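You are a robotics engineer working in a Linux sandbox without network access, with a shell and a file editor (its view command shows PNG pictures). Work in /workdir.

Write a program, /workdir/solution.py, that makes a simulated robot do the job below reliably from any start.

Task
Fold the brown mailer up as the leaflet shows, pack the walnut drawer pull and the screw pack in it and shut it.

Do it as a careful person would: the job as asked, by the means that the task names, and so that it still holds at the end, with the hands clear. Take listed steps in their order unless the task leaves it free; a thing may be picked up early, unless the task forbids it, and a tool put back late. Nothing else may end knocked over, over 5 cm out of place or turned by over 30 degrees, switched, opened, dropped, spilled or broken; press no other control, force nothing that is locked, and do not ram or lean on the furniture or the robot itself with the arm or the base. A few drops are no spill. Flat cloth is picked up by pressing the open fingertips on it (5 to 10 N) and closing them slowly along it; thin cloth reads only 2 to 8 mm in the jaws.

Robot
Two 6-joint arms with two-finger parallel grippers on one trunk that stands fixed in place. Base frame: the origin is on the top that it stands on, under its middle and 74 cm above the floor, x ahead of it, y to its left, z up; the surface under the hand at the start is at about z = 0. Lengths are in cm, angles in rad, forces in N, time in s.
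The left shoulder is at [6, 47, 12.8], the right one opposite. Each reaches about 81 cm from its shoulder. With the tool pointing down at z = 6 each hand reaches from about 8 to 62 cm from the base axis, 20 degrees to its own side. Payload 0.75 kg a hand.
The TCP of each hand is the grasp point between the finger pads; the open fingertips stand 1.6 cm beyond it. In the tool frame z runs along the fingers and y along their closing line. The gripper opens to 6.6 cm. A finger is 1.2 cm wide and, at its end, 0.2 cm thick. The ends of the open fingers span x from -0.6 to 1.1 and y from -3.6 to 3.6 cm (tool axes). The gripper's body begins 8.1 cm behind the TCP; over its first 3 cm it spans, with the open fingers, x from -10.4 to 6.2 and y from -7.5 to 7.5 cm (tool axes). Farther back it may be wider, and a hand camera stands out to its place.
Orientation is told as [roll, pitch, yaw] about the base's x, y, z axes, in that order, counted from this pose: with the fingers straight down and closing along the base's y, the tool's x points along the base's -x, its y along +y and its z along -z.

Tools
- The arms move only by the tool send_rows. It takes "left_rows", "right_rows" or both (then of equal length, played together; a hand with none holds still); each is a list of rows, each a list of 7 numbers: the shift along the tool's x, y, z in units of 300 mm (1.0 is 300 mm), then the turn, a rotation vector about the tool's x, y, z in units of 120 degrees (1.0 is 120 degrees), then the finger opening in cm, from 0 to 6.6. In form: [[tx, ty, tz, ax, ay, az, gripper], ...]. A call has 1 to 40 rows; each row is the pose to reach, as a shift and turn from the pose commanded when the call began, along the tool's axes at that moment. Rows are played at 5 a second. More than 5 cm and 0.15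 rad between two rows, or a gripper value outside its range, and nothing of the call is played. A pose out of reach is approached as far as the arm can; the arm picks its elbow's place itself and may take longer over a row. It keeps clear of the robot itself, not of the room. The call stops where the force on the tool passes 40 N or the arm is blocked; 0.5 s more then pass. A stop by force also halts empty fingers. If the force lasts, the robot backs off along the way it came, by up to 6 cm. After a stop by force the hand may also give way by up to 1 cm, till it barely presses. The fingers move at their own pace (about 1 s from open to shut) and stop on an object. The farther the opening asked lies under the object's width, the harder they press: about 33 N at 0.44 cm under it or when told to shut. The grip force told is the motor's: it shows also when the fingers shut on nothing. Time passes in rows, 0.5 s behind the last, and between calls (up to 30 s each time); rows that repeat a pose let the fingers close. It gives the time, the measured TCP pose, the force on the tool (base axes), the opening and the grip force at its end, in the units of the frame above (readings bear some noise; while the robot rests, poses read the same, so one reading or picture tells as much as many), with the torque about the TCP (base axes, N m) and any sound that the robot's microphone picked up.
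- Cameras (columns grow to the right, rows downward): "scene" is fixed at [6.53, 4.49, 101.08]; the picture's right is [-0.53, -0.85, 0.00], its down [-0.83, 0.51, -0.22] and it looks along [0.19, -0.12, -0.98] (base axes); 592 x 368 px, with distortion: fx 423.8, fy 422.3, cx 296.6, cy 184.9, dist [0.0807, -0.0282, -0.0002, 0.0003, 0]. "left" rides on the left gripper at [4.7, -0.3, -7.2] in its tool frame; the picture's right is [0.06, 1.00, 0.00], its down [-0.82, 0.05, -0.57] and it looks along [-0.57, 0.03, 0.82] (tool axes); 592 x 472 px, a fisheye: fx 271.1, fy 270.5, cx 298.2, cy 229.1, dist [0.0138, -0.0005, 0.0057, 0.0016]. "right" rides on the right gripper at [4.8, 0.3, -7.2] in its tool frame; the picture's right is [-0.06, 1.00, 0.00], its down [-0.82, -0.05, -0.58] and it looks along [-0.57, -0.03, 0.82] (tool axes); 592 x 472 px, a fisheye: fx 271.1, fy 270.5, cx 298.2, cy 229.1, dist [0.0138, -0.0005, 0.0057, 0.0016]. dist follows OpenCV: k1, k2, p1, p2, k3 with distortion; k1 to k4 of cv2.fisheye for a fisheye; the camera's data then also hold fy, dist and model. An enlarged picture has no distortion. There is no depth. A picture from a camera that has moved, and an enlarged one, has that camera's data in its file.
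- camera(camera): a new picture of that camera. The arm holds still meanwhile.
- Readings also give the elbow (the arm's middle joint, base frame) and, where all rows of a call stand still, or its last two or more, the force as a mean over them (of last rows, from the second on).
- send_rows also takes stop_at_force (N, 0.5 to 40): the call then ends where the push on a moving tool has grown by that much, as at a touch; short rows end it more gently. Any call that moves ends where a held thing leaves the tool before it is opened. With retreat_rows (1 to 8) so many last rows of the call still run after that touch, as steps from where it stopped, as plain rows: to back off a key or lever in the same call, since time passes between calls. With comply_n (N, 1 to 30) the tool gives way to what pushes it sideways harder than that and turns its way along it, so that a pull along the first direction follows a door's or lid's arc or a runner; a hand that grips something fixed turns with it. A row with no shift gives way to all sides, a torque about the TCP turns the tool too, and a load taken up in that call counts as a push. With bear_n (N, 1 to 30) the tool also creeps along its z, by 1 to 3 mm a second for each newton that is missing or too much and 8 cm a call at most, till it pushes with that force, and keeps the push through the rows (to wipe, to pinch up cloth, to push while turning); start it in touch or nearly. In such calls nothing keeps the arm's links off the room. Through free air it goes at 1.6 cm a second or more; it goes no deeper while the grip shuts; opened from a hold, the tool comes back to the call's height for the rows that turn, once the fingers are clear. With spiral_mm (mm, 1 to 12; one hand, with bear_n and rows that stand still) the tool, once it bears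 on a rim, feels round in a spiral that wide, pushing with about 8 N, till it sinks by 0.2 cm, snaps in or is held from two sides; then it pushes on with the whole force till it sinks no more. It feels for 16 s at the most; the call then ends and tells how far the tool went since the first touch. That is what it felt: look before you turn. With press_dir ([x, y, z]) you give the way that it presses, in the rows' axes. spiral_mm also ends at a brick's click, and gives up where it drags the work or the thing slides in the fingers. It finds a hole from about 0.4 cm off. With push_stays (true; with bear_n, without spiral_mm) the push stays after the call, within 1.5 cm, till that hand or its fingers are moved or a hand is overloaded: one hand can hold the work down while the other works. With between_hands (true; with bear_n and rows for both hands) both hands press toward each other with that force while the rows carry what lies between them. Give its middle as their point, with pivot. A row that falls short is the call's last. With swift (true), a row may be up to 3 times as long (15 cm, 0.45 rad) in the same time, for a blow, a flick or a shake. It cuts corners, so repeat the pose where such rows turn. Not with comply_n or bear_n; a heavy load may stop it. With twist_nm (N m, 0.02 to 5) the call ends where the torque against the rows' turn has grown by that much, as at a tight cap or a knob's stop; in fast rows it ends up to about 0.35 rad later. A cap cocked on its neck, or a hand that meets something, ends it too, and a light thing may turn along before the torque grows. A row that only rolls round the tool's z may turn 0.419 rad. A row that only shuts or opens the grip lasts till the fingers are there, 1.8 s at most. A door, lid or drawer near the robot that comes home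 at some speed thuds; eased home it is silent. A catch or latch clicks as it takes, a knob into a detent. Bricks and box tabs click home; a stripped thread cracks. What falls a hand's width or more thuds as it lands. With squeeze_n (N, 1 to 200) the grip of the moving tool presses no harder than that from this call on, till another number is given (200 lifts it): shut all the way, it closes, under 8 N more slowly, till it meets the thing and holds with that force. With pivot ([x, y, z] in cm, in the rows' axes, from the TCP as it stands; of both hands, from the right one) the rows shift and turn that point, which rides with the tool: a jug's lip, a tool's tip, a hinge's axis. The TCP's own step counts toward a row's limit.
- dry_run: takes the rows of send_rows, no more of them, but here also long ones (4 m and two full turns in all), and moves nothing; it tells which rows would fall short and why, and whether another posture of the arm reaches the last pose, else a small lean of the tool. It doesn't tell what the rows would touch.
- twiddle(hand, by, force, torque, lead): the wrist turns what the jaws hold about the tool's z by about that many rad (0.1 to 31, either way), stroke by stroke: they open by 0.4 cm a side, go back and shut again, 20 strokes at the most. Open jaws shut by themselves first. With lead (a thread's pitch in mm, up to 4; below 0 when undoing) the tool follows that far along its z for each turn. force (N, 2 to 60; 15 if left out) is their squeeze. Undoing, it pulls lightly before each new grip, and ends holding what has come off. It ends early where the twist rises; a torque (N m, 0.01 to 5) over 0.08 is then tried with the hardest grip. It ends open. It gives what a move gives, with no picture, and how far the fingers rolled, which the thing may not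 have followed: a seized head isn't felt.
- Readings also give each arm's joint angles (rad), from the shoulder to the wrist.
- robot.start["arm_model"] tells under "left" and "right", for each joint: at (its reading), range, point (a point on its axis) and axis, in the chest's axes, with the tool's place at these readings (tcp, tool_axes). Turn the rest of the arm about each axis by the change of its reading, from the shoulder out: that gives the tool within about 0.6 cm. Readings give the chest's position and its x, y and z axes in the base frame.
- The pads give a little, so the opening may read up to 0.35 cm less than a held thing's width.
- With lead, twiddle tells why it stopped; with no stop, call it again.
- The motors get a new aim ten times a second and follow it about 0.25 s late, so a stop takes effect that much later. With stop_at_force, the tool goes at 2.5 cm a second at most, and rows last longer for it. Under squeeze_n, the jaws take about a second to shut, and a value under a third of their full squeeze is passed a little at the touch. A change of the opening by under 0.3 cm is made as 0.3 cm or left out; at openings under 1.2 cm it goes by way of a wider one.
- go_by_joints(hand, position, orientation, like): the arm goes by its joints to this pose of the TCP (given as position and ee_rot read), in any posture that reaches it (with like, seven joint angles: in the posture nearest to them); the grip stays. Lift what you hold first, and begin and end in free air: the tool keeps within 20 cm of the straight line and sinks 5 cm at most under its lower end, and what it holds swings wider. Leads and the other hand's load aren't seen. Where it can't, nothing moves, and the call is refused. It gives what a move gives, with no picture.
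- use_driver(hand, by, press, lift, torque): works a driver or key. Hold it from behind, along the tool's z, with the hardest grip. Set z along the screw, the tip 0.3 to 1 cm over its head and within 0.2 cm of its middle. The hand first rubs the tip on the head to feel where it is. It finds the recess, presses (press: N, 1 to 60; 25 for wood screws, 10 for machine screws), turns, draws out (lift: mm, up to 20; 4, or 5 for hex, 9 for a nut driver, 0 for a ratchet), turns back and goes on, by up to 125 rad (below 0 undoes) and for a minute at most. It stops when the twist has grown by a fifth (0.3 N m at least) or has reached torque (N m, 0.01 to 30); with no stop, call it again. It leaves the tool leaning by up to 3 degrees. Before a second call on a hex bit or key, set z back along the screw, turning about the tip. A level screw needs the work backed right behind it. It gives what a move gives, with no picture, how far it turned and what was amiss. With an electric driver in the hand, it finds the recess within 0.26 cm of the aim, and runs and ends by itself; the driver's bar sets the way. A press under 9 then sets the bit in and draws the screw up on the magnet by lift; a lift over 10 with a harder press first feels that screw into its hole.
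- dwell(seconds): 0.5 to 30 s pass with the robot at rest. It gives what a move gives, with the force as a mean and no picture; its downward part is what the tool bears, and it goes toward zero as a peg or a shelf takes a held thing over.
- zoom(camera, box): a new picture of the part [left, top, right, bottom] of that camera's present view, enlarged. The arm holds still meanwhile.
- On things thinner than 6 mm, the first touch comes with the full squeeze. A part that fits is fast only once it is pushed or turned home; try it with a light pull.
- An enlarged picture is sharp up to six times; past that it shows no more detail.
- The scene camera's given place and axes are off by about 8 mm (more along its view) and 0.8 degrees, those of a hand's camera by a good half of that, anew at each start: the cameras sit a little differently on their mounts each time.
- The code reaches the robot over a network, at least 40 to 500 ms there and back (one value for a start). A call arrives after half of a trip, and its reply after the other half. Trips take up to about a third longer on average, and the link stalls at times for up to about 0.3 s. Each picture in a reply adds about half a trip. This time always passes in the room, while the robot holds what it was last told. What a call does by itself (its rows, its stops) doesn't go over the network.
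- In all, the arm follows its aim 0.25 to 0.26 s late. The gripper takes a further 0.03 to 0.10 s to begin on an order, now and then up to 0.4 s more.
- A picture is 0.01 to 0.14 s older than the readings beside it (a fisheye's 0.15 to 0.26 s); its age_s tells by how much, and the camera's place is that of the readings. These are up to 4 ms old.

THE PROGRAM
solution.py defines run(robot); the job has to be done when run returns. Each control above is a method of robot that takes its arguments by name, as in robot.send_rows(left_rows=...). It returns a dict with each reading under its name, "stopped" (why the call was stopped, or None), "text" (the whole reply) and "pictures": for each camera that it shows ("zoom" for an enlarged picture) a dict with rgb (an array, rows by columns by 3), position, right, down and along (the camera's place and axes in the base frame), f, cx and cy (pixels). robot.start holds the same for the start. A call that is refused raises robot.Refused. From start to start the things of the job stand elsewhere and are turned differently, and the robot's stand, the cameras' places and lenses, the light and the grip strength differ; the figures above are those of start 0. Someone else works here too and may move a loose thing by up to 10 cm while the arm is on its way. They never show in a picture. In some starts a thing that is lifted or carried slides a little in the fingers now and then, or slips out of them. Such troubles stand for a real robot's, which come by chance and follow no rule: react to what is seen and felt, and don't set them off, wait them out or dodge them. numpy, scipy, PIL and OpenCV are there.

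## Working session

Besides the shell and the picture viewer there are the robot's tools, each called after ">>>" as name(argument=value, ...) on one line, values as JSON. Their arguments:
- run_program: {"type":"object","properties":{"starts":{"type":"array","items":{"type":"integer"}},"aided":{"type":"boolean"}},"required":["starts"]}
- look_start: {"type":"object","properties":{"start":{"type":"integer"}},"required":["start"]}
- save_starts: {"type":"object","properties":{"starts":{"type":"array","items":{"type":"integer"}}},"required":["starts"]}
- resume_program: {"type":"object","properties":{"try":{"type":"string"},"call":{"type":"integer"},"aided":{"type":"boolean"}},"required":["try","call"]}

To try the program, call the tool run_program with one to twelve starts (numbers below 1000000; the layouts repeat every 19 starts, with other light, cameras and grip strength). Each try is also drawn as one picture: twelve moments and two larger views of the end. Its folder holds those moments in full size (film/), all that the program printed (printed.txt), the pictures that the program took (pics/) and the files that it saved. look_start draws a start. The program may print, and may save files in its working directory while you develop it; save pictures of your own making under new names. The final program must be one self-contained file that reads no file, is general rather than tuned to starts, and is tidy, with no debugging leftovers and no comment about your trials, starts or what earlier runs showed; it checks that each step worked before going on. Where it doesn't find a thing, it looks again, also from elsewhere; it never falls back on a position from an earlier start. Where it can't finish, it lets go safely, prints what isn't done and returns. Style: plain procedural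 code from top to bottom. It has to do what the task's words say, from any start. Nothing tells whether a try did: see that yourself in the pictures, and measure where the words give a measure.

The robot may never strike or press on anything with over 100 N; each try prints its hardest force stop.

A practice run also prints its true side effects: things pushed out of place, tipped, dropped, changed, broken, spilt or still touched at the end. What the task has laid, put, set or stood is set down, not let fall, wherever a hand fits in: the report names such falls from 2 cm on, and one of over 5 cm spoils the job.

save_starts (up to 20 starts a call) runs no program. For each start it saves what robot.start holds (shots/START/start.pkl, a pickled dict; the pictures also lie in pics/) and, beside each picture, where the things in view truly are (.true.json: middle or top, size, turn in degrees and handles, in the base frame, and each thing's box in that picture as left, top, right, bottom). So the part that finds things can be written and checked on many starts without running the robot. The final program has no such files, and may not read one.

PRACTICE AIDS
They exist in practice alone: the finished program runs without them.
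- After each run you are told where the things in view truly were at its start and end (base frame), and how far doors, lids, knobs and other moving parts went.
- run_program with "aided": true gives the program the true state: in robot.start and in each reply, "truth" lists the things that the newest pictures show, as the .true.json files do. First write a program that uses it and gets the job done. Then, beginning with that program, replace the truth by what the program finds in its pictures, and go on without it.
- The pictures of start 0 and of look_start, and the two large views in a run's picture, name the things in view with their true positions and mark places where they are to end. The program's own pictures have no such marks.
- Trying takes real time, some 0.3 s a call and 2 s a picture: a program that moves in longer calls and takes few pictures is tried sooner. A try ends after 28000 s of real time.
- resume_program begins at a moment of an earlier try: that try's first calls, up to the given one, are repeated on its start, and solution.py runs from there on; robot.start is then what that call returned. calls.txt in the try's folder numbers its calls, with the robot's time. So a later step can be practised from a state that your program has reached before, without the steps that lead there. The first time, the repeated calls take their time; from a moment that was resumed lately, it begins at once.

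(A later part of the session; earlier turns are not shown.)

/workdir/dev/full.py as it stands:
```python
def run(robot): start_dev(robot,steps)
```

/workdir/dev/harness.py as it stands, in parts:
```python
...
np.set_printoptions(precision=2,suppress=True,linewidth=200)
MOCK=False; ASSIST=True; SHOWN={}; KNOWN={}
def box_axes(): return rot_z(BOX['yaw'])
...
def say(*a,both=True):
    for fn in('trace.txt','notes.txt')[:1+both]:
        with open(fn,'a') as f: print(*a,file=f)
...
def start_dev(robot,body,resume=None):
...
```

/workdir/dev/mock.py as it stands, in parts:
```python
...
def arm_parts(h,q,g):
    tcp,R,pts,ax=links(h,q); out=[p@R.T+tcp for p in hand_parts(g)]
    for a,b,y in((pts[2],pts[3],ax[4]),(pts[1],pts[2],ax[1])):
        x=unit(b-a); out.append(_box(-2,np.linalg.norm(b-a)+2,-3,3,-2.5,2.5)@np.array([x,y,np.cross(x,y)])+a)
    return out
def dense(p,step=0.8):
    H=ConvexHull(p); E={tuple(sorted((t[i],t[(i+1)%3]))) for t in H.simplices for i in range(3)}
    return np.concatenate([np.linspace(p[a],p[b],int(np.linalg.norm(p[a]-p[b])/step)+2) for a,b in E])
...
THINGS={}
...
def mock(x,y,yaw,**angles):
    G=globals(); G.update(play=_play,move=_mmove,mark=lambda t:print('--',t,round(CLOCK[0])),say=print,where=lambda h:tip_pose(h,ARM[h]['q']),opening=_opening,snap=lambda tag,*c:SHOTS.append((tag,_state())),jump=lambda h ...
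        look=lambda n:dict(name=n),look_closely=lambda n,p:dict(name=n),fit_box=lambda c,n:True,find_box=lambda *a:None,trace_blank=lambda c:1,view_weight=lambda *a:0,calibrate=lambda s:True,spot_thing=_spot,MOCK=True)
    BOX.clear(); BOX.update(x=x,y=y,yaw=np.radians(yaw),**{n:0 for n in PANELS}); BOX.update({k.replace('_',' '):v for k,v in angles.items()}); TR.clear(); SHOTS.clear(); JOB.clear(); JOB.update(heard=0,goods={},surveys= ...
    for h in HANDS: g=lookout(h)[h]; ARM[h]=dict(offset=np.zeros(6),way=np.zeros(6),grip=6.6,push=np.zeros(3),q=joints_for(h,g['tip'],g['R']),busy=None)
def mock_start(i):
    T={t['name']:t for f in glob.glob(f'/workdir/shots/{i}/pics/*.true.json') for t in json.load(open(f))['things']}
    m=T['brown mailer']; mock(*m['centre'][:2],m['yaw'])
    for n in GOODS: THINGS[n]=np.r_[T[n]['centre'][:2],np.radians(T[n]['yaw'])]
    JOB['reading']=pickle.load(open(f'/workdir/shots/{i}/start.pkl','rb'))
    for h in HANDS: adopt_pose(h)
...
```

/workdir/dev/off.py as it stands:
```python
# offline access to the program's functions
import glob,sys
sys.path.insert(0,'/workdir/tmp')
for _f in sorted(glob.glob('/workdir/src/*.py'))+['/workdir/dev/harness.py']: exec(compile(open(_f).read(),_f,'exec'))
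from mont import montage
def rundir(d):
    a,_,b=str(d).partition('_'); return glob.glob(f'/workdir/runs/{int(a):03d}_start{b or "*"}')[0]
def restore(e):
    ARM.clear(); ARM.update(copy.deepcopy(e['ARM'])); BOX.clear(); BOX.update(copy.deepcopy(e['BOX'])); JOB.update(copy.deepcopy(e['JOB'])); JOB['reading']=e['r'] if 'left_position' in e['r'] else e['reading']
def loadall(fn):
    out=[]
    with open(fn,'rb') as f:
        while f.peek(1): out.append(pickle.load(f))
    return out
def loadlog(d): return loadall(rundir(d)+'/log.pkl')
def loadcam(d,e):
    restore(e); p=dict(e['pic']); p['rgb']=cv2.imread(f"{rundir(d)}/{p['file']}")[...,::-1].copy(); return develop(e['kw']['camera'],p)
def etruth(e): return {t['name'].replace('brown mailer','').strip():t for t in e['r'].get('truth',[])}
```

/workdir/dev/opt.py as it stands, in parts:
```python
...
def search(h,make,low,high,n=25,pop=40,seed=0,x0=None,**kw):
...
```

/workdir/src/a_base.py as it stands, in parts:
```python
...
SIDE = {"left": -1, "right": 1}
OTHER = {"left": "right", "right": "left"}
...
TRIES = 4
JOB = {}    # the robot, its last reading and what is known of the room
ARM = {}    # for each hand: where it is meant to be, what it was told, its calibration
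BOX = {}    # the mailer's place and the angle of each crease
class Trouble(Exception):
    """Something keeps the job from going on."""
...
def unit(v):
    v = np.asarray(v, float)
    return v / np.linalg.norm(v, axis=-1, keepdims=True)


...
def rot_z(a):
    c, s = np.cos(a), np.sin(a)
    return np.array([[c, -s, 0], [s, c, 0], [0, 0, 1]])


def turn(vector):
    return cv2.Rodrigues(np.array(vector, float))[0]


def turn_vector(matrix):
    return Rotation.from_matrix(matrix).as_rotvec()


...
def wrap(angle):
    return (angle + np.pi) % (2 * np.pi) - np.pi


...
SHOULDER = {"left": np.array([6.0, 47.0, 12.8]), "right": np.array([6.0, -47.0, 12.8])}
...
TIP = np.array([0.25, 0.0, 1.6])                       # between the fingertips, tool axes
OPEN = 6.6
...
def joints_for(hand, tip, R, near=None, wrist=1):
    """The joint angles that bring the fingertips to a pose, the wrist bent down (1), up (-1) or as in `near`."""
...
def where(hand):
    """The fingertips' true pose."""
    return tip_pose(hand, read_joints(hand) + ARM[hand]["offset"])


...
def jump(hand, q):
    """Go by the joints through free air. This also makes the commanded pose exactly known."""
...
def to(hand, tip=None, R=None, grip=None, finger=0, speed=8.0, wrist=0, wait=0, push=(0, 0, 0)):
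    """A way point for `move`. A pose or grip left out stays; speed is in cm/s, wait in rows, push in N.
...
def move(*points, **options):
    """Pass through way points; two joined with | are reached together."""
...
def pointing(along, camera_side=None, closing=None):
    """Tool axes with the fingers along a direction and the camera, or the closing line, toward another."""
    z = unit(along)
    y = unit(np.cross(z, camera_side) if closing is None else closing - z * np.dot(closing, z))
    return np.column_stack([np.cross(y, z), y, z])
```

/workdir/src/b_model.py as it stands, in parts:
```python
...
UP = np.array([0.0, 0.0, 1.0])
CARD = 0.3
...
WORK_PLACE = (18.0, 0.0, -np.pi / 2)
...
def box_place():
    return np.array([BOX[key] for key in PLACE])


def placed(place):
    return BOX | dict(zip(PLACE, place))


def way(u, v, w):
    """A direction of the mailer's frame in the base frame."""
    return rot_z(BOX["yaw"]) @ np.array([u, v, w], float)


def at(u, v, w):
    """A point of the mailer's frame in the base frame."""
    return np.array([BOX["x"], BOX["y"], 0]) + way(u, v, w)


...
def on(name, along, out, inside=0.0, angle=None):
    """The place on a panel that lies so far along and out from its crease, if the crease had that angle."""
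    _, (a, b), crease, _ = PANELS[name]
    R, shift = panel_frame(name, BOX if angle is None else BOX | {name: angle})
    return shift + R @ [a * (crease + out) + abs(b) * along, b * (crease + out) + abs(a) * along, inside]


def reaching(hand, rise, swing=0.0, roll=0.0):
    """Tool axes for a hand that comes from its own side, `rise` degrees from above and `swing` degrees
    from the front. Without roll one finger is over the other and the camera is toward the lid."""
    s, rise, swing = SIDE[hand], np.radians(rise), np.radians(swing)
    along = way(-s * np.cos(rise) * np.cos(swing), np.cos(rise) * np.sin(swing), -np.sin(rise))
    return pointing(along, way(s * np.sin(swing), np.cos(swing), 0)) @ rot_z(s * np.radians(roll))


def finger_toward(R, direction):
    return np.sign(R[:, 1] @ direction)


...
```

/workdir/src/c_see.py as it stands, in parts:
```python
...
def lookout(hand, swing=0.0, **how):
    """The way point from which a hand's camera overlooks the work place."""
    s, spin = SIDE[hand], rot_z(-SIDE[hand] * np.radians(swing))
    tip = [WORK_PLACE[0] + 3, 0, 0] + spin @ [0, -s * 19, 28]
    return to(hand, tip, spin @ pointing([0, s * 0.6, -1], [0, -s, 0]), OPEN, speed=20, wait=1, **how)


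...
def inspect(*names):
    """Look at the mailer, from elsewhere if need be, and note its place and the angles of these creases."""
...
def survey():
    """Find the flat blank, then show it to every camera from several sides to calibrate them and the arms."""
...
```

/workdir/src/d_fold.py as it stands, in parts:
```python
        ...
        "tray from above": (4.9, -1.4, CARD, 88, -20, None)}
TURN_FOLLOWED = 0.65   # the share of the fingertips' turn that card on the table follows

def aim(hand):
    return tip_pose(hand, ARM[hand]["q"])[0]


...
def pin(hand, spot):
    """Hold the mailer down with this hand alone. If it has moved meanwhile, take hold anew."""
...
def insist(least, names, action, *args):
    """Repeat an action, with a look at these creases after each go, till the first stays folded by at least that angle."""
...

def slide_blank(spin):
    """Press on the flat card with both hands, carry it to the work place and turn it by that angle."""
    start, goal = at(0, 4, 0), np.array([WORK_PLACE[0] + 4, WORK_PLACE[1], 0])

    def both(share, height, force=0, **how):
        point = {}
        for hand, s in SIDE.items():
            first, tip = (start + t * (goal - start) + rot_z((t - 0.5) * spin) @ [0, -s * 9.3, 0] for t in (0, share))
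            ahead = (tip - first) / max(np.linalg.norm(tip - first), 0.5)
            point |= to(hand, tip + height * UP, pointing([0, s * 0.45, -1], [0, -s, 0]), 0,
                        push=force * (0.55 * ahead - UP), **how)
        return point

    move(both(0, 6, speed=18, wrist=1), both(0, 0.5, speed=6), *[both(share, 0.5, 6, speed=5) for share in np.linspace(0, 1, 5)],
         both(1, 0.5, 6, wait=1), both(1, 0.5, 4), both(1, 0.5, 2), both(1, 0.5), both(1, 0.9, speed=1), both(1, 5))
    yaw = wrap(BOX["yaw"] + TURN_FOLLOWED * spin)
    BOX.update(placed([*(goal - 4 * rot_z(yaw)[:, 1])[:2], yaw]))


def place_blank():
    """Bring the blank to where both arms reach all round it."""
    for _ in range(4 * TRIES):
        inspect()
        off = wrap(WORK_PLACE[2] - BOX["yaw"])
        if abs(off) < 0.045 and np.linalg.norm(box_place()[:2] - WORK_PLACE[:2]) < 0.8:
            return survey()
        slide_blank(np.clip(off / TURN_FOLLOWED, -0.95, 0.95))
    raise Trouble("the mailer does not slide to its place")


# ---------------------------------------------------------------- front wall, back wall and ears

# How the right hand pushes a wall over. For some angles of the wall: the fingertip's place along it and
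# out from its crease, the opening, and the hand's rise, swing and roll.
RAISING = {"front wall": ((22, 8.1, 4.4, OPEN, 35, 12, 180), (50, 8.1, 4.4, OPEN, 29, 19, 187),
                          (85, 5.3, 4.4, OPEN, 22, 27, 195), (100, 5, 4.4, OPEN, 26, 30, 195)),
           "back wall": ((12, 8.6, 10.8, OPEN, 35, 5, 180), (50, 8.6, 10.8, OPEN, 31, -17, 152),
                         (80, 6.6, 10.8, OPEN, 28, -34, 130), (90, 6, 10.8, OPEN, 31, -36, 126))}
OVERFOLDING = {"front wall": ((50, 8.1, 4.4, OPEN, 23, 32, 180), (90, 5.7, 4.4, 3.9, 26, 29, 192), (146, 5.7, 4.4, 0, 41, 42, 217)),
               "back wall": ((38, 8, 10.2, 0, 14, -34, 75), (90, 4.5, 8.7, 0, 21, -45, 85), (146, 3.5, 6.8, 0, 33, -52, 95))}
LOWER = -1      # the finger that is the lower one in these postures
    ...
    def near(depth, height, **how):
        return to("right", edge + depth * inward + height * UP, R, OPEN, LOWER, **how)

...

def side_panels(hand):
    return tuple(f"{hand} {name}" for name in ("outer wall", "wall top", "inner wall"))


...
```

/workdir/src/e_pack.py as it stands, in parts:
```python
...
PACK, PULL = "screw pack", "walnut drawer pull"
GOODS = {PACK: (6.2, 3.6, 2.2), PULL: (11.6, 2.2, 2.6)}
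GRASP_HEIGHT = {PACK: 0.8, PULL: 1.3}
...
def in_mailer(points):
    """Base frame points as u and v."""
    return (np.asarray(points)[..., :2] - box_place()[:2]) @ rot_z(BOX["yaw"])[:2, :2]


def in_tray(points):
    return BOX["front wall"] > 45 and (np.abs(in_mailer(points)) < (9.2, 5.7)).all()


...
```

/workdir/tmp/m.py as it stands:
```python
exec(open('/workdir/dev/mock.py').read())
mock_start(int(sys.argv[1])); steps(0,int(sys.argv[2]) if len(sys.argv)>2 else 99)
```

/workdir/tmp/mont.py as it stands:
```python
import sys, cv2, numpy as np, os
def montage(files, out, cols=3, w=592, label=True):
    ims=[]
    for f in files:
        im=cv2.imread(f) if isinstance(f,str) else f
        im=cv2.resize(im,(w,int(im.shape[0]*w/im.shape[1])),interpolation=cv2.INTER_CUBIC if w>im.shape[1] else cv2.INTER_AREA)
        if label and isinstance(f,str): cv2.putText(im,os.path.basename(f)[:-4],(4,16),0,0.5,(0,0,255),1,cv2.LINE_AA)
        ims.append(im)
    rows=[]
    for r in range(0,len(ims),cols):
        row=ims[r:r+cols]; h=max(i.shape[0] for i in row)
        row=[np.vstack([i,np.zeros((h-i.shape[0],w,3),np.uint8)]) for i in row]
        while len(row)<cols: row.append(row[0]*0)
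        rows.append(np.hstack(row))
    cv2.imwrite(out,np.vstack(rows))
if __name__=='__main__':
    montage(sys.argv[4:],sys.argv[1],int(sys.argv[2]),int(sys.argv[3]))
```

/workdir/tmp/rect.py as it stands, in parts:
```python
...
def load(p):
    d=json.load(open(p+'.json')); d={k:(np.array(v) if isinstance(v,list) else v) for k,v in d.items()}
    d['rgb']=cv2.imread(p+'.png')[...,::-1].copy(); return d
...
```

```bash
cd /workdir && cat > tmp/t.py <<'EOF'
exec(open('/workdir/dev/off.py').read())
for i in range(19):
    T={t['name']:t for f in glob.glob(f'/workdir/shots/{i}/pics/*.true.json') for t in json.load(open(f))['things']}
    o=[]
    for n in GOODS:
        p=np.array(T[n]['centre'][:2]); d=p-SHOULDER['left' if p[1]>0 else 'right'][:2]; a=np.degrees(np.arctan2(d[1],d[0]))
        o.append(f"{n[-4:]} {p} d={np.hypot(*d):.0f} dir={a:.0f} rel={(T[n]['yaw']-a+90)%180-90:.0f}")
    print(i,T['brown mailer']['centre'][:2],T['brown mailer']['yaw'],*o)
EOF
python3 tmp/t.py
cat > dev/e.py <<'EOF'
def body():
    move(lookout("left") | lookout("right"))
    h='right'; robot=JOB['robot'].robot
    move(to(h,np.array([28,-30,12.]),pointing(-UP,[-1,-1,0]),OPEN,speed=18,wrist=1)); jump(h,ARM[h]['q']-[0,.03,0,0,0,0])
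    tcp0,R0=ARM[h]['told']; shown=0
    for dirn in (20,55,85):
        out=rot_z(np.radians(dirn))[:,0]
        for rel in (-90,-45,0,45,90):
            line=[]
            for d in (13,15,17,19,21,23):
                for lean in (0,10,20,30,99):
                    if lean==99: break
                    R=turn(np.radians(lean)*np.cross(UP,out))@pointing(-UP,-rot_z(np.radians(rel))@out)
                    rows=[np.r_[R0.T@(SHOULDER[h]*[1,1,0]+d*out+0.8*UP-b*R[:,2]-R@TIP-tcp0)/30,turn_vector(R0.T@R)/np.radians(120),6.6].tolist() for b in (7.5,4,0)]
                    t=robot.dry_run(right_rows=rows)['text']
                    if shown<3 and d in(13,23): say(t[:400]); shown+=1
                    if 'short by' not in t: break
                line.append(lean)
            say(dirn,rel,line)
    say(t[:400])
def run(robot): start_dev(robot,body)
EOF
./mk dev/e.py
```

```text
0 [22.3, 5.4] -62.0 pack [ 40.  -21.4] d=43 dir=37 rel=-43 pull [ 18.9 -28. ] d=23 dir=56 rel=38
1 [25.0, -3.6] -59.0 pack [ 45.5 -14.9] d=51 dir=39 rel=7 pull [ 21.8 -32.5] d=21 dir=43 rel=-44
2 [16.6, 8.7] -100.0 pack [ 24.8 -33.3] d=23 dir=36 rel=27 pull [ 24.1 -24.7] d=29 dir=51 rel=-73
3 [23.6, 1.2] 66.0 pack [26.6 24.1] d=31 dir=-48 rel=27 pull [20.6 32.7] d=20 dir=-44 rel=31
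4 [16.3, 5.6] -88.0 pack [ 27.6 -24.3] d=31 dir=46 rel=-26 pull [ 13.6 -30.7] d=18 dir=65 rel=-46
5 [18.2, 7.7] -105.0 pack [ 27.  -25.2] d=30 dir=46 rel=-34 pull [ 16.1 -28.4] d=21 dir=61 rel=-9
6 [19.9, -1.8] -90.0 pack [ 28.7 -25. ] d=32 dir=44 rel=7 pull [ 16.3 -34.6] d=16 dir=50 rel=-78
7 [22.4, 2.1] -79.0 pack [ 35.  -23.5] d=37 dir=39 rel=33 pull [ 21.8 -26.9] d=26 dir=52 rel=83
8 [26.9, -0.2] -51.0 pack [ 16.4 -33.7] d=17 dir=52 rel=78 pull [ 39.9 -33.7] d=36 dir=21 rel=8
9 [16.2, -2.4] -113.0 pack [ 42.5 -19.7] d=46 dir=37 rel=29 pull [ 24.9 -28.2] d=27 dir=45 rel=-85
10 [16.7, 6.9] -123.0 pack [ 39.7 -21.3] d=42 dir=37 rel=-43 pull [ 23.3 -21.9] d=30 dir=55 rel=47
11 [31.1, -0.8] -116.0 pack [ 42.6 -31.2] d=40 dir=23 rel=72 pull [ 11.6 -23.5] d=24 dir=77 rel=5
12 [16.2, 4.5] -67.0 pack [ 37.6 -24.2] d=39 dir=36 rel=74 pull [ 20.3 -30. ] d=22 dir=50 rel=64
13 [15.7, -2.2] 79.0 pack [11.  22.1] d=25 dir=-79 rel=-30 pull [34.1  9.7] d=47 dir=-53 rel=13
14 [16.7, 4.1] -116.0 pack [ 10.5 -32.1] d=16 dir=73 rel=-45 pull [ 14. -21.] d=27 dir=73 rel=-60
15 [17.6, 8.7] -105.0 pack [ 23.3 -23.2] d=29 dir=54 rel=11 pull [  5.9 -17.9] d=29 dir=90 rel=-62
16 [17.1, 0.6] -81.0 pack [ 37.2 -25.5] d=38 dir=35 rel=32 pull [ 29.5 -25.9] d=32 dir=42 rel=38
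17 [14.0, -0.8] -98.0 pack [ 30.  -23.7] d=33 dir=44 rel=19 pull [ 19.1 -34.6] d=18 dir=43 rel=-19
18 [16.6, 3.1] -125.0 pack [ 22.1 -22.1] d=30 dir=57 rel=89 pull [ 31.  -29.9] d=30 dir=34 rel=-45
```

>>> run_program(starts=[7])

```text
start 7: the program ran to its end; ended at 19 s after 163 calls; force stops 0; side effects: none; picture: runs/047_start7/film.png
truly, at the start (base frame, cm): brown mailer middle [22.4, 2.1, 0.2], turned -79.0 degrees; walnut drawer pull middle [21.8, -26.9, 1.3], turned -45.0 degrees; brown mailer inside top [22.8, 2.2, 0.3], turned -79.0 degrees; screw pack middle [35.0, -23.5, 1.1], turned -108.0 degrees; brown mailer lid middle [37.6, 4.9, 0.2], turned to -0.0 degrees (shut 90.0, open 0.0); brown mailer back wall middle [30.1, 3.5, 0.2], turned to -0.0 degrees (shut 90.0, open 0.0); brown mailer right lid wing middle [39.5, -5.0, 0.2], turned to 0.0 degrees (shut 90.0, open 0.0); brown mailer right back ear middle [32.0, -7.5, 0.2], turned to 0.0 degrees (shut 90.0, open 0.0); brown mailer tuck flap middle [44.7, 6.3, 0.2], turned to -0.0 degrees (shut 90.0, open 0.0); brown mailer left lid wing middle [35.8, 14.9, 0.2], turned to 0.0 degrees (shut 90.0, open 0.0); brown mailer left back ear middle [27.9, 14.5, 0.2], turned to 0.0 degrees (shut 90.0, open 0.0); brown mailer right outer wall middle [24.6, -9.7, 0.2], turned to -0.0 degrees (shut 90.0, open 0.0); brown mailer right wall top middle [25.2, -12.7, 0.2], turned to -0.0 degrees (shut 90.0, open 0.0); brown mailer left outer wall middle [20.2, 13.9, 0.2], turned to -0.0 degrees (shut 90.0, open 0.0); brown mailer right inner wall middle [25.7, -15.5, 0.2], turned to 0.0 degrees (shut 90.0, open 0.0); mailer leaflet middle [61.2, 6.6, 13.3], turned -93.0 degrees
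truly, at the end (base frame, cm): brown mailer middle [22.4, 2.1, 0.2], turned -79.0 degrees; walnut drawer pull middle [21.8, -26.9, 1.3], turned -45.0 degrees; brown mailer inside top [22.8, 2.2, 0.3], turned -79.0 degrees; screw pack middle [35.0, -23.5, 1.1], turned -108.0 degrees; brown mailer right inner wall middle [25.7, -15.5, 0.2], turned to 0.0 degrees (shut 90.0, open 0.0); brown mailer right wall top middle [25.2, -12.7, 0.2], turned to -0.0 degrees (shut 90.0, open 0.0); brown mailer right outer wall middle [24.6, -9.7, 0.2], turned to -0.0 degrees (shut 90.0, open 0.0); brown mailer right front ear middle [16.9, -10.4, 0.2], turned to -0.0 degrees (shut 90.0, open 0.0); brown mailer right back ear middle [32.0, -7.5, 0.2], turned to 0.0 degrees (shut 90.0, open 0.0); brown mailer left inner wall middle [19.1, 19.7, 0.2], turned to -0.0 degrees (shut 90.0, open 0.0); brown mailer left wall top middle [19.6, 16.8, 0.2], turned to -0.0 degrees (shut 90.0, open 0.0); brown mailer left outer wall middle [20.2, 13.9, 0.2], turned to -0.0 degrees (shut 90.0, open 0.0); brown mailer left back ear middle [27.9, 14.5, 0.2], turned to 0.0 degrees (shut 90.0, open 0.0); brown mailer right lid wing middle [39.5, -5.0, 0.2], turned to 0.0 degrees (shut 90.0, open 0.0); brown mailer left front ear middle [12.8, 11.7, 0.2], turned to -0.0 degrees (shut 90.0, open 0.0); brown mailer left lid wing middle [35.8, 14.9, 0.2], turned to 0.0 degrees (shut 90.0, open 0.0)
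truly, parts that move: brown mailer lid turns from 90 (shut) to 0 (open) degrees: -0 at the start, -0 to -0 on the way, -0 at the end; brown mailer back wall turns from 90 (shut) to 0 (open) degrees: -0 at the start, -0 to -0 on the way, -0 at the end; brown mailer right lid wing turns from 90 (shut) to 0 (open) degrees: 0 at the start, 0 to 0 on the way, 0 at the end; brown mailer right back ear turns from 90 (shut) to 0 (open) degrees: 0 at the start, 0 to 0 on the way, 0 at the end; brown mailer tuck flap turns from 90 (shut) to 0 (open) degrees: -0 at the start, -0 to -0 on the way, -0 at the end; brown mailer left lid wing turns from 90 (shut) to 0 (open) degrees: 0 at the start, 0 to 0 on the way, 0 at the end; brown mailer left back ear turns from 90 (shut) to 0 (open) degrees: 0 at the start, 0 to 0 on the way, 0 at the end; brown mailer right outer wall turns from 90 (shut) to 0 (open) degrees: -0 at the start, -0 to -0 on the way, -0 at the end
```

```bash
cd /workdir && W=400 ./see 47
```

```text
== runs/047_start7
right hand would fall short: row 1, 2, 3 (row 1: the arm would meet the robot's body; short by 0.7 cm and 0.087 rad; no clear posture reaches the last pose from here)
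right hand would fall short: row 2, 3 (row 2: the arm would meet the robot's body; short by 3.4 cm and 0.0 rad; no clear posture reaches the last pose from here)
right hand would fall short: row 2, 3 (row 2: the arm would meet the robot's body; short by 1.8 cm and 0.0 rad; no clear posture reaches the last pose from here)
20 -90 [99, 30, 10, 0, 0, 0]
20 -45 [99, 20, 0, 0, 0, 0]
20 0 [10, 0, 0, 0, 0, 0]
20 45 [99, 20, 10, 0, 0, 0]
20 90 [99, 30, 10, 0, 0, 0]
55 -90 [99, 30, 10, 0, 0, 0]
55 -45 [99, 20, 10, 0, 0, 0]
55 0 [10, 0, 0, 0, 0, 0]
55 45 [30, 10, 0, 0, 0, 0]
55 90 [99, 20, 10, 0, 0, 0]
85 -90 [99, 20, 0, 0, 0, 0]
85 -45 [30, 10, 0, 0, 0, 0]
85 0 [10, 0, 0, 0, 0, 0]
85 45 [99, 20, 0, 0, 0, 0]
85 90 [99, 20, 0, 0, 0, 0]
every row is in reach
```

```bash
cd /workdir && cat > dev/sub.py <<'EOF'
import re,glob
def sub(old,new,count=1):
    hits=[p for p in glob.glob('/workdir/src/*.py') if old in open(p).read()]
    assert len(hits)==1 and (count==0 or open(hits[0]).read().count(old)==count),(old,hits)
    s=open(hits[0]).read(); open(hits[0],'w').write(s.replace(old,new))
def redef(text):
    """replace top-level functions by name; unknown ones go after the one before"""
    last=None
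    for body in re.split(r'\n\n\n(?=def )',text.strip('\n')):
        name=re.match(r'def (\w+)',body)[1]
        for p in glob.glob('/workdir/src/*.py'):
            s=open(p).read(); m=re.search(r'^def %s\(.*?(?=\n\n\n|\n*\Z)'%name,s,re.S|re.M)
            if m: open(p,'w').write(s[:m.start()]+body+s[m.end():]); break
        else: sub(last,last+'\n\n\n'+body)
        last=body
EOF
python3 - <<'EOF'
exec(open('dev/sub.py').read())
redef('''
def slide_blank(spin):
    """Press on the flat card with both hands, well inside its slits, carry it to the work place and turn it by that angle."""
    start, goal = at(0, 4, 0), np.array([WORK_PLACE[0] + 4, WORK_PLACE[1], 0])

    def both(share, height, force=0, **how):
        point = {}
        for hand, s in SIDE.items():
            first, tip = (start + t * (goal - start) + rot_z((t - 0.5) * spin) @ [0, -s * 6.8, 0] for t in (0, share))
            ahead = (tip - first) / max(np.linalg.norm(tip - first), 0.5)
            R = rot_z((share - 0.5) * spin) @ pointing([0, s * 0.5, -1], [0, -s, 0])
            point |= to(hand, tip + height * UP, R, 3, push=force * (0.55 * ahead - UP), **how)
        return point

    move(both(0, 6, speed=18, wrist=1), both(0, 0.5, speed=6), *[both(share, 0.5, 6, speed=5) for share in np.linspace(0, 1, 5)],
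         both(1, 0.5, 6, wait=1), both(1, 0.5, 4), both(1, 0.5, 2), both(1, 0.5), both(1, 0.9, speed=1), both(1, 5))
    yaw = wrap(BOX["yaw"] + TURN_FOLLOWED * spin)
    BOX.update(placed([*(goal - 4 * rot_z(yaw)[:, 1])[:2], yaw]))


def place_blank():
    """Bring the blank to where both arms reach all round it."""
    for slack in np.linspace(1, 2.5, 4 * TRIES):
        inspect()
        off = wrap(WORK_PLACE[2] - BOX["yaw"])
        if abs(off) < 0.04 * slack and np.linalg.norm(box_place()[:2] - WORK_PLACE[:2]) < 0.7 * slack:
            return survey()
        slide_blank(np.clip(off / TURN_FOLLOWED, -0.95, 0.95))
    raise Trouble("the mailer does not slide to its place")


def roll_over(hand):
    """Push a raised side upright, roll it over the ears, and pinch and rock it till its tab clicks into the floor.

    One finger rides on the inner wall. The other passes down outside the outer wall and then backs it.
    """
    s, heard, names = SIDE[hand], JOB["heard"], side_panels(hand)
    outer, top, inner = names
    pin(OTHER[hand], "tray from behind")
    now, curled = [BOX[name] for name in names], BOX[top] + BOX[inner]

    def pushing(angle, back=0.0, **how):
        BOX[outer] = angle
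        return to(hand, on(inner, -2, 5) + way(s * (0.5 + back), 0, -1.8), reaching(hand, 64), 0, **how)

    def rolling(*key, back=0.0, speed=3, **how):
        *angles, out, rise, gap = key
        BOX.update(zip(names, angles))
        tip, R = on(inner, -2, out, -0.2), reaching(hand, rise)
        grip = ((on(outer, -2, 5.3) - tip) @ way(s, 0, 0) + gap) / np.sin(np.radians(rise))
        return to(hand, tip - back * R[:, 2], R, grip, finger_toward(R, way(-s, 0, 0)), speed, **how)

    keys = [key for key in ROLLING if key[1] + key[2] > min(curled + 10, 160)]
    if curled < 30:
        move(pushing(now[0], 3, speed=18, wrist=1), *[pushing(angle, speed=5) for angle in np.linspace(now[0], 90, 4)])
    else:
        start = (*now, 2.8, keys[0][4], 1.1)
        move(rolling(*start, back=4, speed=18, wrist=1), *[rolling(*key) for key in np.linspace(start, keys[0], 4)[:-1]])
    rocking = [to(hand, at(9 * s, -2, 3.25 if rise < 80 else 3.1), reaching(hand, rise), 0, wait=2) for rise in (68, 99, 64, 104, 64, 104)]
    for point in [rolling(*key) for key in keys] + rocking:
        if JOB["heard"] > heard or not move(point) or (where(hand)[0] - aim(hand))[2] > 1.2:
            break
    tip = where(hand)[0]
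    move(to(hand, tip + 0.2 * UP, reaching(hand, 86), 3, wait=2), to(hand, tip + 7 * UP))
    BOX[top] = BOX[inner] = 90
    return JOB["heard"] > heard


def fold_side(hand):
    outer, top, inner = side_panels(hand)
    for _ in range(TRIES):
        insist(30, (outer,), raise_side, hand)
        clicked = roll_over(hand)
        inspect(outer, top, inner)
        if BOX[outer] > 80 and BOX[top] + BOX[inner] > (155 if clicked else 172):
            return
    raise Trouble(f"the {hand} side wall does not lock")


def grasp(hand, name, place, back=0.0, **how):
    """The way point that holds a thing at a place, or lies so far back from it.
    The hand leans away from the open lid or the arm's own foot where these are near."""
    along, home = rot_z(place[2])[:, 0], np.r_[SHOULDER[hand][:2] - place[:2], 0]
    if in_tray(place):
        lean = way(0, 1, 0) * np.interp(in_mailer(place)[1], (-1.3, 2.5), (0.035, 0.35))
    else:
        lean = unit(home) * np.interp(np.linalg.norm(home), (14, 22), (0.52, 0))
    R = turn(np.cross(lean, UP)) @ pointing(-UP, np.copysign(1, along @ home) * along)
    foot = CARD * in_tray(place) + GOODS[name][1] / 2 * abs(R[2, 1])
    return to(hand, np.r_[place[:2], foot] - (GRASP_HEIGHT[name] + back) * R[:, 2], R, **how)
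''')
sub('''def side_panels(hand):''','''# The stages of rolling a side over: the angles of its outer wall, top and inner wall, how far out on the
# inner wall one finger lies, the hand's rise, and the gap between the other finger and the outer wall.
ROLLING = ((90, 15, 10, 3.2, 64, 1.1), (90, 40, 12, 2.8, 64, 1.1), (90, 65, 12, 2.4, 64, 1.1), (90, 90, 12, 2, 66, 0.4),
           (90, 100, 25, 2.2, 72, 0.2), (90, 95, 50, 2.5, 78, 0.2), (90, 80, 82, 2.3, 80, 0.2))


def side_panels(hand):''')
sub("TURN_FOLLOWED = 0.65 ","TURN_FOLLOWED = 0.75 ")
EOF
cat tmp/m2.py; python3 tmp/m.py 7 | head -60
```

```text
exec(open('/workdir/dev/mock.py').read())
for i in range(19):
    print('start',i); mock_start(i); mark=lambda t:None
    try: steps(0,3)
    except Trouble as e: print('  TROUBLE',e,[f.name for f in traceback.extract_tb(sys.exc_info()[2])])
-- 1 ind the mailer 21
-- 2 he goods aside 66
-- 3 r to its place 100
raise_front_wall: 9.0s [-0.5  0.7  1.1] [ 0.5 -0.5  1.3] hands=2.29
-- 4 the front wall 212
overfold: 6.6s [-0.8  0.6  1.7] [ 1.3  1.4 -2.4] rleaf=1.39 r.rail/l0.2 r.rail/tf-1.3 r.rail/rlw0.2 r.eye/rlw-1.0
overfold: 0.6s [-0.8  0.6  1.7] [ 1.2  1.4 -2.3] r.rail/l0.0 r.rail/tf-0.3 r.eye/rlw-1.4
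overfold: 0.6s [-0.8  0.6  1.7] [ 1.2  1.3 -2.3] r.eye/rlw-0.7
overfold: 0.6s [-0.8  0.6  1.7] [ 1.2  1.2 -2.2] r.eye/rlw-0.4
overfold: 0.4s [-0.8  0.6  1.7] [ 1.1  1.2 -2.1] r.eye/bw0.1 r.eye/rbe0.1 r.eye/rlw-0.4
overfold: 0.2s [-0.8  0.6  1.7] [ 1.1  1.2 -2.1] r.eye/bw0.1 r.eye/rbe0.1 r.eye/rlw-0.4
overfold: 14.2s [-0.8  0.6  1.7] [ 1.1  1.2 -2.1] r.eye/bw0.1 r.eye/rbe0.1 r.eye/rlw-0.4
-- 5  the back wall 321
-- 6 ld in the ears 402
roll_over: 1.4s [-0.5  0.8  1.5] [-0.   1.2 -1.8] hands=2.48
roll_over: 1.6s [-0.5  0.8  1.5] [-0.1  1.3 -1.8] hands=2.35
roll_over: 1.6s [-0.5  0.8  1.5] [-0.1  1.3 -1.8] hands=2.35
-- 7 ight side wall 482
roll_over: 1.4s [0.  1.2 1.8] [ 0.5  0.8 -1.5] hands=2.48
roll_over: 1.6s [0.1 1.3 1.8] [ 0.5  0.8 -1.5] hands=2.35
roll_over: 1.6s [0.1 1.3 1.8] [ 0.5  0.8 -1.5] hands=2.35
-- 8 left side wall 562
-- 9 wings and flap 682
-- 10 the screw pack 711
-- 11 he drawer pull 736
-- 12 shut the lid 777
```

```bash
cd /workdir && python3 tmp/m2.py | tr '\n' ' ' | cut -c1-3000; sed -i 's/ASSIST=True/ASSIST=False/' dev/harness.py; ./mk dev/full.py
```

```text
start 0 take: 3.0s [-0.4  1.3  0.7] [-0.   1.   0.7] rleaf=-0.30 take: 0.6s [-0.4  1.3  0.7] [-0.   1.1  0.7] rleaf=0.50 start 1 hover_over: 2.4s [-0.4  1.3  0.7] [ 0.   1.4 -0.1] rleaf=0.60 hover_over: 2.6s [-0.4  1.3  0.7] [ 0.   1.4 -0.1] rleaf=0.60 take: 3.0s [-0.4  1.3  0.7] [ 0.   1.2 -0.1] rleaf=-3.90 take: 0.6s [-0.4  1.3  0.7] [ 0.   1.3 -0.1] rleaf=-3.10 put: 3.2s [-0.4  1.3  0.7] [-0.   0.9 -0. ] rleaf=-0.94 start 2 start 3 start 4 start 5 start 6 start 7 start 8 take: 3.0s [-0.4  1.3  0.7] [-0.   0.9 -0.1] rleaf=0.54 take: 0.6s [-0.4  1.3  0.7] [-0.   1.1 -0.1] rleaf=1.34 start 9 take: 3.0s [-0.4  1.3  0.7] [-0.   1.1 -0.5] rleaf=-1.35 take: 0.6s [-0.4  1.3  0.7] [ 0.   1.2 -0.5]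 rleaf=0.29 start 10 take: 3.0s [-0.4  1.3  0.7] [-0.   1.   0.8] rleaf=0.00 take: 0.6s [-0.4  1.3  0.7] [-0.   1.1  0.8] rleaf=0.80 start 11 take: 3.0s [-0.4  1.3  0.7] [-0.   1.  -1.2] rleaf=-1.57 take: 0.6s [-0.4  1.3  0.7] [-0.   1.1 -1.2] rleaf=0.36 start 12 start 13 slide_blank: 9.0s [-0.5  0.9  1.4] [-0.2  0.5  0.4] lpole=0.90 start 14 start 15 start 16 start 17 start 18 
```

```bash
cd /workdir && python3 - <<'EOF'
exec(open('dev/sub.py').read())
sub("R = rot_z((share - 0.5) * spin) @ pointing([0, s * 0.5, -1], [0, -s, 0])","R = rot_z((share - 0.5) * spin + s * abs(spin) / 3) @ pointing([0, s * 0.55, -1], [0, -s, 0])")
EOF
python3 tmp/m2.py | grep -v rleaf | tr '\n' ' ' | cut -c1-3000
cat > tmp/t.py <<'EOF'
exec(open('/workdir/dev/mock.py').read())
for i in (0,1,8,9,10,11,12,16):
    mock_start(i); T={t['name']:t for f in glob.glob(f'/workdir/shots/{i}/pics/*.true.json') for t in json.load(open(f))['things']}
    L=T.get('mailer leaflet'); h='right'; g=grasp(h,PACK,THINGS[PACK])[h]; P=np.concatenate([dense(p) for p in arm_parts(h,joints_for(h,g['tip'],g['R']),6.6)[:6]])
    q=(P-L['centre'])@rot_z(np.radians(L['yaw'])); print(i,L['centre'],L['size'],np.linalg.norm(np.maximum(np.abs(q)-np.array(L['size'])/2,0),axis=1).min().round(1))
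EOF
python3 tmp/t.py; ./mk dev/full.py
```

```text
start 0 start 1 start 2 start 3 start 4 start 5 start 6 start 7 start 8 start 9 start 10 start 11 start 12 start 13 start 14 start 15 start 16 start 17 start 18 
0 [61.5, 10.1, 13.3] [42.0, 19.3, 26.5] 8.9Traceback (most recent call last):
  File "/workdir/tmp/t.py", line 5, in <module>
    q=(P-L['centre'])@rot_z(np.radians(L['yaw'])); print(i,L['centre'],L['size'],np.linalg.norm(np.maximum(np.abs(q)-np.array(L['size'])/2,0),axis=1).min().round(1))
         ~^^^^^^^^^^
TypeError: 'NoneType' object is not subscriptable
```

>>> run_program(starts=[27,25,33,36,32,24,34,28,20,21], aided=true)

```text
start 27: the program ran to its end; ended at 1091 s after 433 calls; force stops 0; side effects: none; picture: runs/048_start27/film.png
truly, at the start (base frame, cm): brown mailer middle [26.9, -0.2, 0.2], turned -51.0 degrees; walnut drawer pull middle [39.9, -33.7, 1.3], turned -151.0 degrees; brown mailer inside top [27.2, 0.0, 0.3], turned -51.0 degrees; screw pack middle [16.4, -33.7, 1.1], turned -50.0 degrees; brown mailer back wall middle [33.0, 4.7, 0.2], turned to -0.0 degrees (shut 90.0, open 0.0); brown mailer front wall middle [20.9, -5.1, 0.2], turned to 0.0 degrees (shut 90.0, open 0.0); brown mailer right outer wall middle [34.4, -9.6, 0.2], turned to -0.0 degrees (shut 90.0, open 0.0); brown mailer right back ear middle [39.9, -4.2, 0.2], turned to 0.0 degrees (shut 90.0, open 0.0); brown mailer right front ear middle [28.0, -13.8, 0.2], turned to -0.0 degrees (shut 90.0, open 0.0); brown mailer left outer wall middle [19.4, 9.1, 0.2], turned to -0.0 degrees (shut 90.0, open 0.0); brown mailer right wall top middle [36.3, -11.9, 0.2], turned to -0.0 degrees (shut 90.0, open 0.0); brown mailer left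 back ear middle [25.9, 13.3, 0.2], turned to 0.0 degrees (shut 90.0, open 0.0); brown mailer lid middle [39.0, 9.5, 0.2], turned to -0.0 degrees (shut 90.0, open 0.0); brown mailer left front ear middle [13.9, 3.7, 0.2], turned to -0.0 degrees (shut 90.0, open 0.0); brown mailer right inner wall middle [38.1, -14.2, 0.2], turned to 0.0 degrees (shut 90.0, open 0.0); brown mailer left wall top middle [17.5, 11.5, 0.2], turned to -0.0 degrees (shut 90.0, open 0.0)
truly, at the end (base frame, cm): brown mailer middle [18.5, 1.4, 0.2], turned -89.0 degrees; walnut drawer pull middle [17.9, 0.7, 1.6], turned -92.0 degrees; brown mailer inside top [18.9, 1.4, 0.3], turned -89.0 degrees; brown mailer left lid wing middle [18.1, 9.1, 6.9], turned to 102.9 degrees (shut 90.0, open 0.0); brown mailer left wall top middle [18.2, 10.4, 5.5], turned to 79.6 degrees (shut 90.0, open 0.0); brown mailer right lid wing middle [18.5, -6.4, 6.9], turned to 102.8 degrees (shut 90.0, open 0.0); brown mailer right wall top middle [18.7, -7.6, 5.5], turned to 75.0 degrees (shut 90.0, open 0.0); brown mailer tuck flap middle [13.2, 1.2, 10.7], turned to 51.1 degrees (shut 90.0, open 0.0); brown mailer lid middle [19.5, 1.4, 8.4], turned to 53.1 degrees (shut 90.0, open 0.0); brown mailer left outer wall middle [18.2, 10.7, 2.8], turned to 89.6 degrees (shut 90.0, open 0.0); brown mailer left inner wall middle [18.2, 10.0, 3.0], turned to 99.5 degrees (shut 90.0, open 0.0); brown mailer left back ear middle [21.1, 10.4, 2.6], turned to 89.5 degrees (shut 90.0, open 0.0); brown mailer right outer wall middle [18.7, -8.0, 2.8], turned to 89.7 degrees (shut 90.0, open 0.0); brown mailer right inner wall middle [18.7, -7.3, 3.1], turned to 103.9 degrees (shut 90.0, open 0.0); brown mailer left front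 ear middle [15.4, 10.3, 2.6], turned to 89.5 degrees (shut 90.0, open 0.0); brown mailer right back ear middle [21.5, -7.6, 2.6], turned to 89.5 degrees (shut 90.0, open 0.0)
truly, parts that move: brown mailer back wall turns from 90 (shut) to 0 (open) degrees: -0 at the start, -0.1 to 148.3 on the way, 90.9 at the end; brown mailer front wall turns from 90 (shut) to 0 (open) degrees: 0 at the start, 0 to 146.9 on the way, 90.7 at the end; brown mailer right outer wall turns from 90 (shut) to 0 (open) degrees: -0 at the start, -0.2 to 90.6 on the way, 89.7 at the end; brown mailer right back ear turns from 90 (shut) to 0 (open) degrees: 0 at the start, -28.3 to 164.4 on the way, 89.5 at the end; brown mailer right front ear turns from 90 (shut) to 0 (open) degrees: -0 at the start, -28.1 to 166.9 on the way, 89.5 at the end; brown mailer left outer wall turns from 90 (shut) to 0 (open) degrees: -0 at the start, -0 to 90.6 on the way, 89.6 at the end; brown mailer right wall top turns from 90 (shut) to 0 (open) degrees: -0 at the start, -0.6 to 98.4 on the way, 75 at the end; brown mailer left back ear turns from 90 (shut) to 0 (open) degrees: 0 at the start, -28.3 to 167 on the way, 89.5 at the end

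start 25: the program ran to its end; ended at 1039 s after 382 calls; force stops 0; side effects: none; picture: runs/048_start25/film.png
truly, at the start (base frame, cm): brown mailer middle [19.9, -1.8, 0.2], turned -90.0 degrees; walnut drawer pull middle [16.3, -34.6, 1.3], turned -28.0 degrees; brown mailer inside top [20.3, -1.8, 0.3], turned -90.0 degrees; screw pack middle [28.7, -25.1, 1.1], turned -129.0 degrees; brown mailer back wall middle [27.7, -1.8, 0.2], turned to -0.0 degrees (shut 90.0, open 0.0); brown mailer lid middle [35.3, -1.8, 0.2], turned to -0.0 degrees (shut 90.0, open 0.0); brown mailer left back ear middle [27.5, 9.4, 0.2], turned to 0.0 degrees (shut 90.0, open 0.0); brown mailer left lid wing middle [35.4, 8.3, 0.2], turned to 0.0 degrees (shut 90.0, open 0.0); brown mailer right back ear middle [27.5, -13.0, 0.2], turned to 0.0 degrees (shut 90.0, open 0.0); brown mailer right lid wing middle [35.4, -11.9, 0.2], turned to 0.0 degrees (shut 90.0, open 0.0); brown mailer tuck flap middle [42.6, -1.8, 0.2], turned to -0.0 degrees (shut 90.0, open 0.0); brown mailer left outer wall middle [19.9, 10.2, 0.2], turned to -0.0 degrees (shut 90.0, open 0.0); brown mailer left wall top middle [19.9, 13.2, 0.2], turned to -0.0 degrees (shut 90.0, open 0.0); brown mailer right outer wall middle [19.9, -13.8, 0.2], turned to -0.0 degrees (shut 90.0, open 0.0); brown mailer front wall middle [12.1, -1.8, 0.2], turned to 0.0 degrees (shut 90.0, open 0.0); brown mailer left inner wall middle [19.9, 16.1, 0.2], turned to -0.0 degrees (shut 90.0, open 0.0)
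truly, at the end (base frame, cm): brown mailer middle [15.9, 0.9, 0.2], turned -96.0 degrees; walnut drawer pull middle [15.0, 1.1, 1.6], turned 84.0 degrees; brown mailer inside top [16.3, 0.8, 0.3], turned -96.0 degrees; screw pack middle [18.5, -1.9, 1.4], turned -96.0 degrees; brown mailer left wall top middle [16.9, 9.9, 5.5], turned to 80.8 degrees (shut 90.0, open 0.0); brown mailer right wall top middle [14.9, -8.1, 5.5], turned to 79.0 degrees (shut 90.0, open 0.0); brown mailer left outer wall middle [16.9, 10.2, 2.8], turned to 89.5 degrees (shut 90.0, open 0.0); brown mailer left lid wing middle [16.8, 8.6, 3.4], turned to 103.0 degrees (shut 90.0, open 0.0); brown mailer left inner wall middle [16.9, 9.5, 3.0], turned to 98.3 degrees (shut 90.0, open 0.0); brown mailer left back ear middle [19.7, 9.5, 2.6], turned to 89.5 degrees (shut 90.0, open 0.0); brown mailer right back ear middle [17.7, -8.4, 2.6], turned to 89.5 degrees (shut 90.0, open 0.0); brown mailer right outer wall middle [14.8, -8.4, 2.8], turned to 89.6 degrees (shut 90.0, open 0.0); brown mailer right inner wall middle [14.9, -7.7, 3.0], turned to 100.1 degrees (shut 90.0, open 0.0); brown mailer right lid wing middle [15.1, -6.8, 3.4], turned to 102.9 degrees (shut 90.0, open 0.0); brown mailer left front ear middle [14.0, 10.2, 2.7], turned to 89.4 degrees (shut 90.0, open 0.0); brown mailer right front ear middle [12.0, -7.7, 2.7], turned to 89.4 degrees (shut 90.0, open 0.0)
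truly, parts that move: brown mailer back wall turns from 90 (shut) to 0 (open) degrees: -0 at the start, -0 to 147.6 on the way, 91.2 at the end; brown mailer lid turns from 90 (shut) to 0 (open) degrees: -0 at the start, -37.1 to 91.5 on the way, 91.5 at the end; brown mailer left back ear turns from 90 (shut) to 0 (open) degrees: 0 at the start, -27.6 to 164.5 on the way, 89.5 at the end; brown mailer left lid wing turns from 90 (shut) to 0 (open) degrees: 0 at the start, 0 to 172 on the way, 103 at the end; brown mailer right back ear turns from 90 (shut) to 0 (open) degrees: 0 at the start, -27.6 to 167.2 on the way, 89.5 at the end; brown mailer right lid wing turns from 90 (shut) to 0 (open) degrees: 0 at the start, 0 to 172 on the way, 102.9 at the end; brown mailer tuck flap turns from 90 (shut) to 0 (open) degrees: -0 at the start, -3.1 to 116.3 on the way, 88 at the end; brown mailer left outer wall turns from 90 (shut) to 0 (open) degrees: -0 at the start, -0 to 90.5 on the way, 89.5 at the end

start 33: the program ran to its end; ended at 652 s after 281 calls; force stops 0; side effects: order box is still touched; picture: runs/048_start33/film.png
truly, at the start (base frame, cm): brown mailer middle [16.7, 4.1, 0.2], turned -116.0 degrees; walnut drawer pull middle [14.0, -21.0, 1.3], turned 13.0 degrees; brown mailer inside top [17.1, 3.9, 0.3], turned -116.0 degrees; screw pack middle [10.5, -32.1, 1.1], turned -152.0 degrees; brown mailer left inner wall middle [24.5, 20.2, 0.2], turned to -0.0 degrees (shut 90.0, open 0.0); brown mailer left wall top middle [23.2, 17.6, 0.2], turned to -0.0 degrees (shut 90.0, open 0.0)
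truly, at the end (base frame, cm): brown mailer middle [17.1, 0.9, 0.2], turned -92.0 degrees; walnut drawer pull middle [32.4, -44.9, 1.3], turned 0.0 degrees; brown mailer inside top [17.5, 0.9, 0.3], turned -92.0 degrees; brown mailer left front ear middle [14.3, 10.0, 2.8], turned to 91.5 degrees (shut 90.0, open 0.0); brown mailer left outer wall middle [17.4, 12.9, 0.2], turned to 0.7 degrees (shut 90.0, open 0.0); brown mailer front wall middle [11.8, 1.1, 2.8], turned to 87.6 degrees (shut 90.0, open 0.0); brown mailer left back ear middle [20.5, 9.8, 2.9], turned to 91.8 degrees (shut 90.0, open 0.0); brown mailer left wall top middle [17.5, 15.9, 0.2], turned to -0.5 degrees (shut 90.0, open 0.0); brown mailer left inner wall middle [17.6, 18.8, 0.2], turned to 0.5 degrees (shut 90.0, open 0.0); brown mailer back wall middle [22.5, 0.8, 2.8], turned to 84.2 degrees (shut 90.0, open 0.0); brown mailer left lid wing middle [23.6, 10.9, 10.5], turned to 0.8 degrees (shut 90.0, open 0.0); brown mailer lid middle [23.4, 0.8, 10.4], turned to -1.2 degrees (shut 90.0, open 0.0); brown mailer right front ear middle [13.8, -8.0, 2.8], turned to 89.4 degrees (shut 90.0, open 0.0); brown mailer right back ear middle [20.0, -8.2, 2.9], turned to 89.5 degrees (shut 90.0, open 0.0); brown mailer right inner wall middle [16.8, -9.3, 6.0], turned to 71.6 degrees (shut 90.0, open 0.0); brown mailer right outer wall middle [16.8, -10.0, 2.3], turned to 52.0 degrees (shut 90.0, open 0.0)
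truly, parts that move: brown mailer left inner wall turns from 90 (shut) to 0 (open) degrees: -0 at the start, -0 to 4.6 on the way, 0.5 at the end; brown mailer left wall top turns from 90 (shut) to 0 (open) degrees: -0 at the start, -0.7 to 4.6 on the way, -0.5 at the end; brown mailer left outer wall turns from 90 (shut) to 0 (open) degrees: -0 at the start, -0 to 2.9 on the way, 0.7 at the end; brown mailer left front ear turns from 90 (shut) to 0 (open) degrees: -0 at the start, -27.9 to 164.1 on the way, 91.5 at the end; brown mailer right lid wing turns from 90 (shut) to 0 (open) degrees: 0 at the start, 0 to 28.5 on the way, 11.3 at the end; brown mailer right back ear turns from 90 (shut) to 0 (open) degrees: 0 at the start, -13.9 to 143.9 on the way, 89.5 at the end; brown mailer left back ear turns from 90 (shut) to 0 (open) degrees: 0 at the start, -13.9 to 166.3 on the way, 91.8 at the end; brown mailer right inner wall turns from 90 (shut) to 0 (open) degrees: 0 at the start, -0.1 to 125.2 on the way, 71.6 at the end

start 36: the program ran to its end; ended at 982 s after 415 calls; force stops 0; side effects: none; picture: runs/048_start36/film.png
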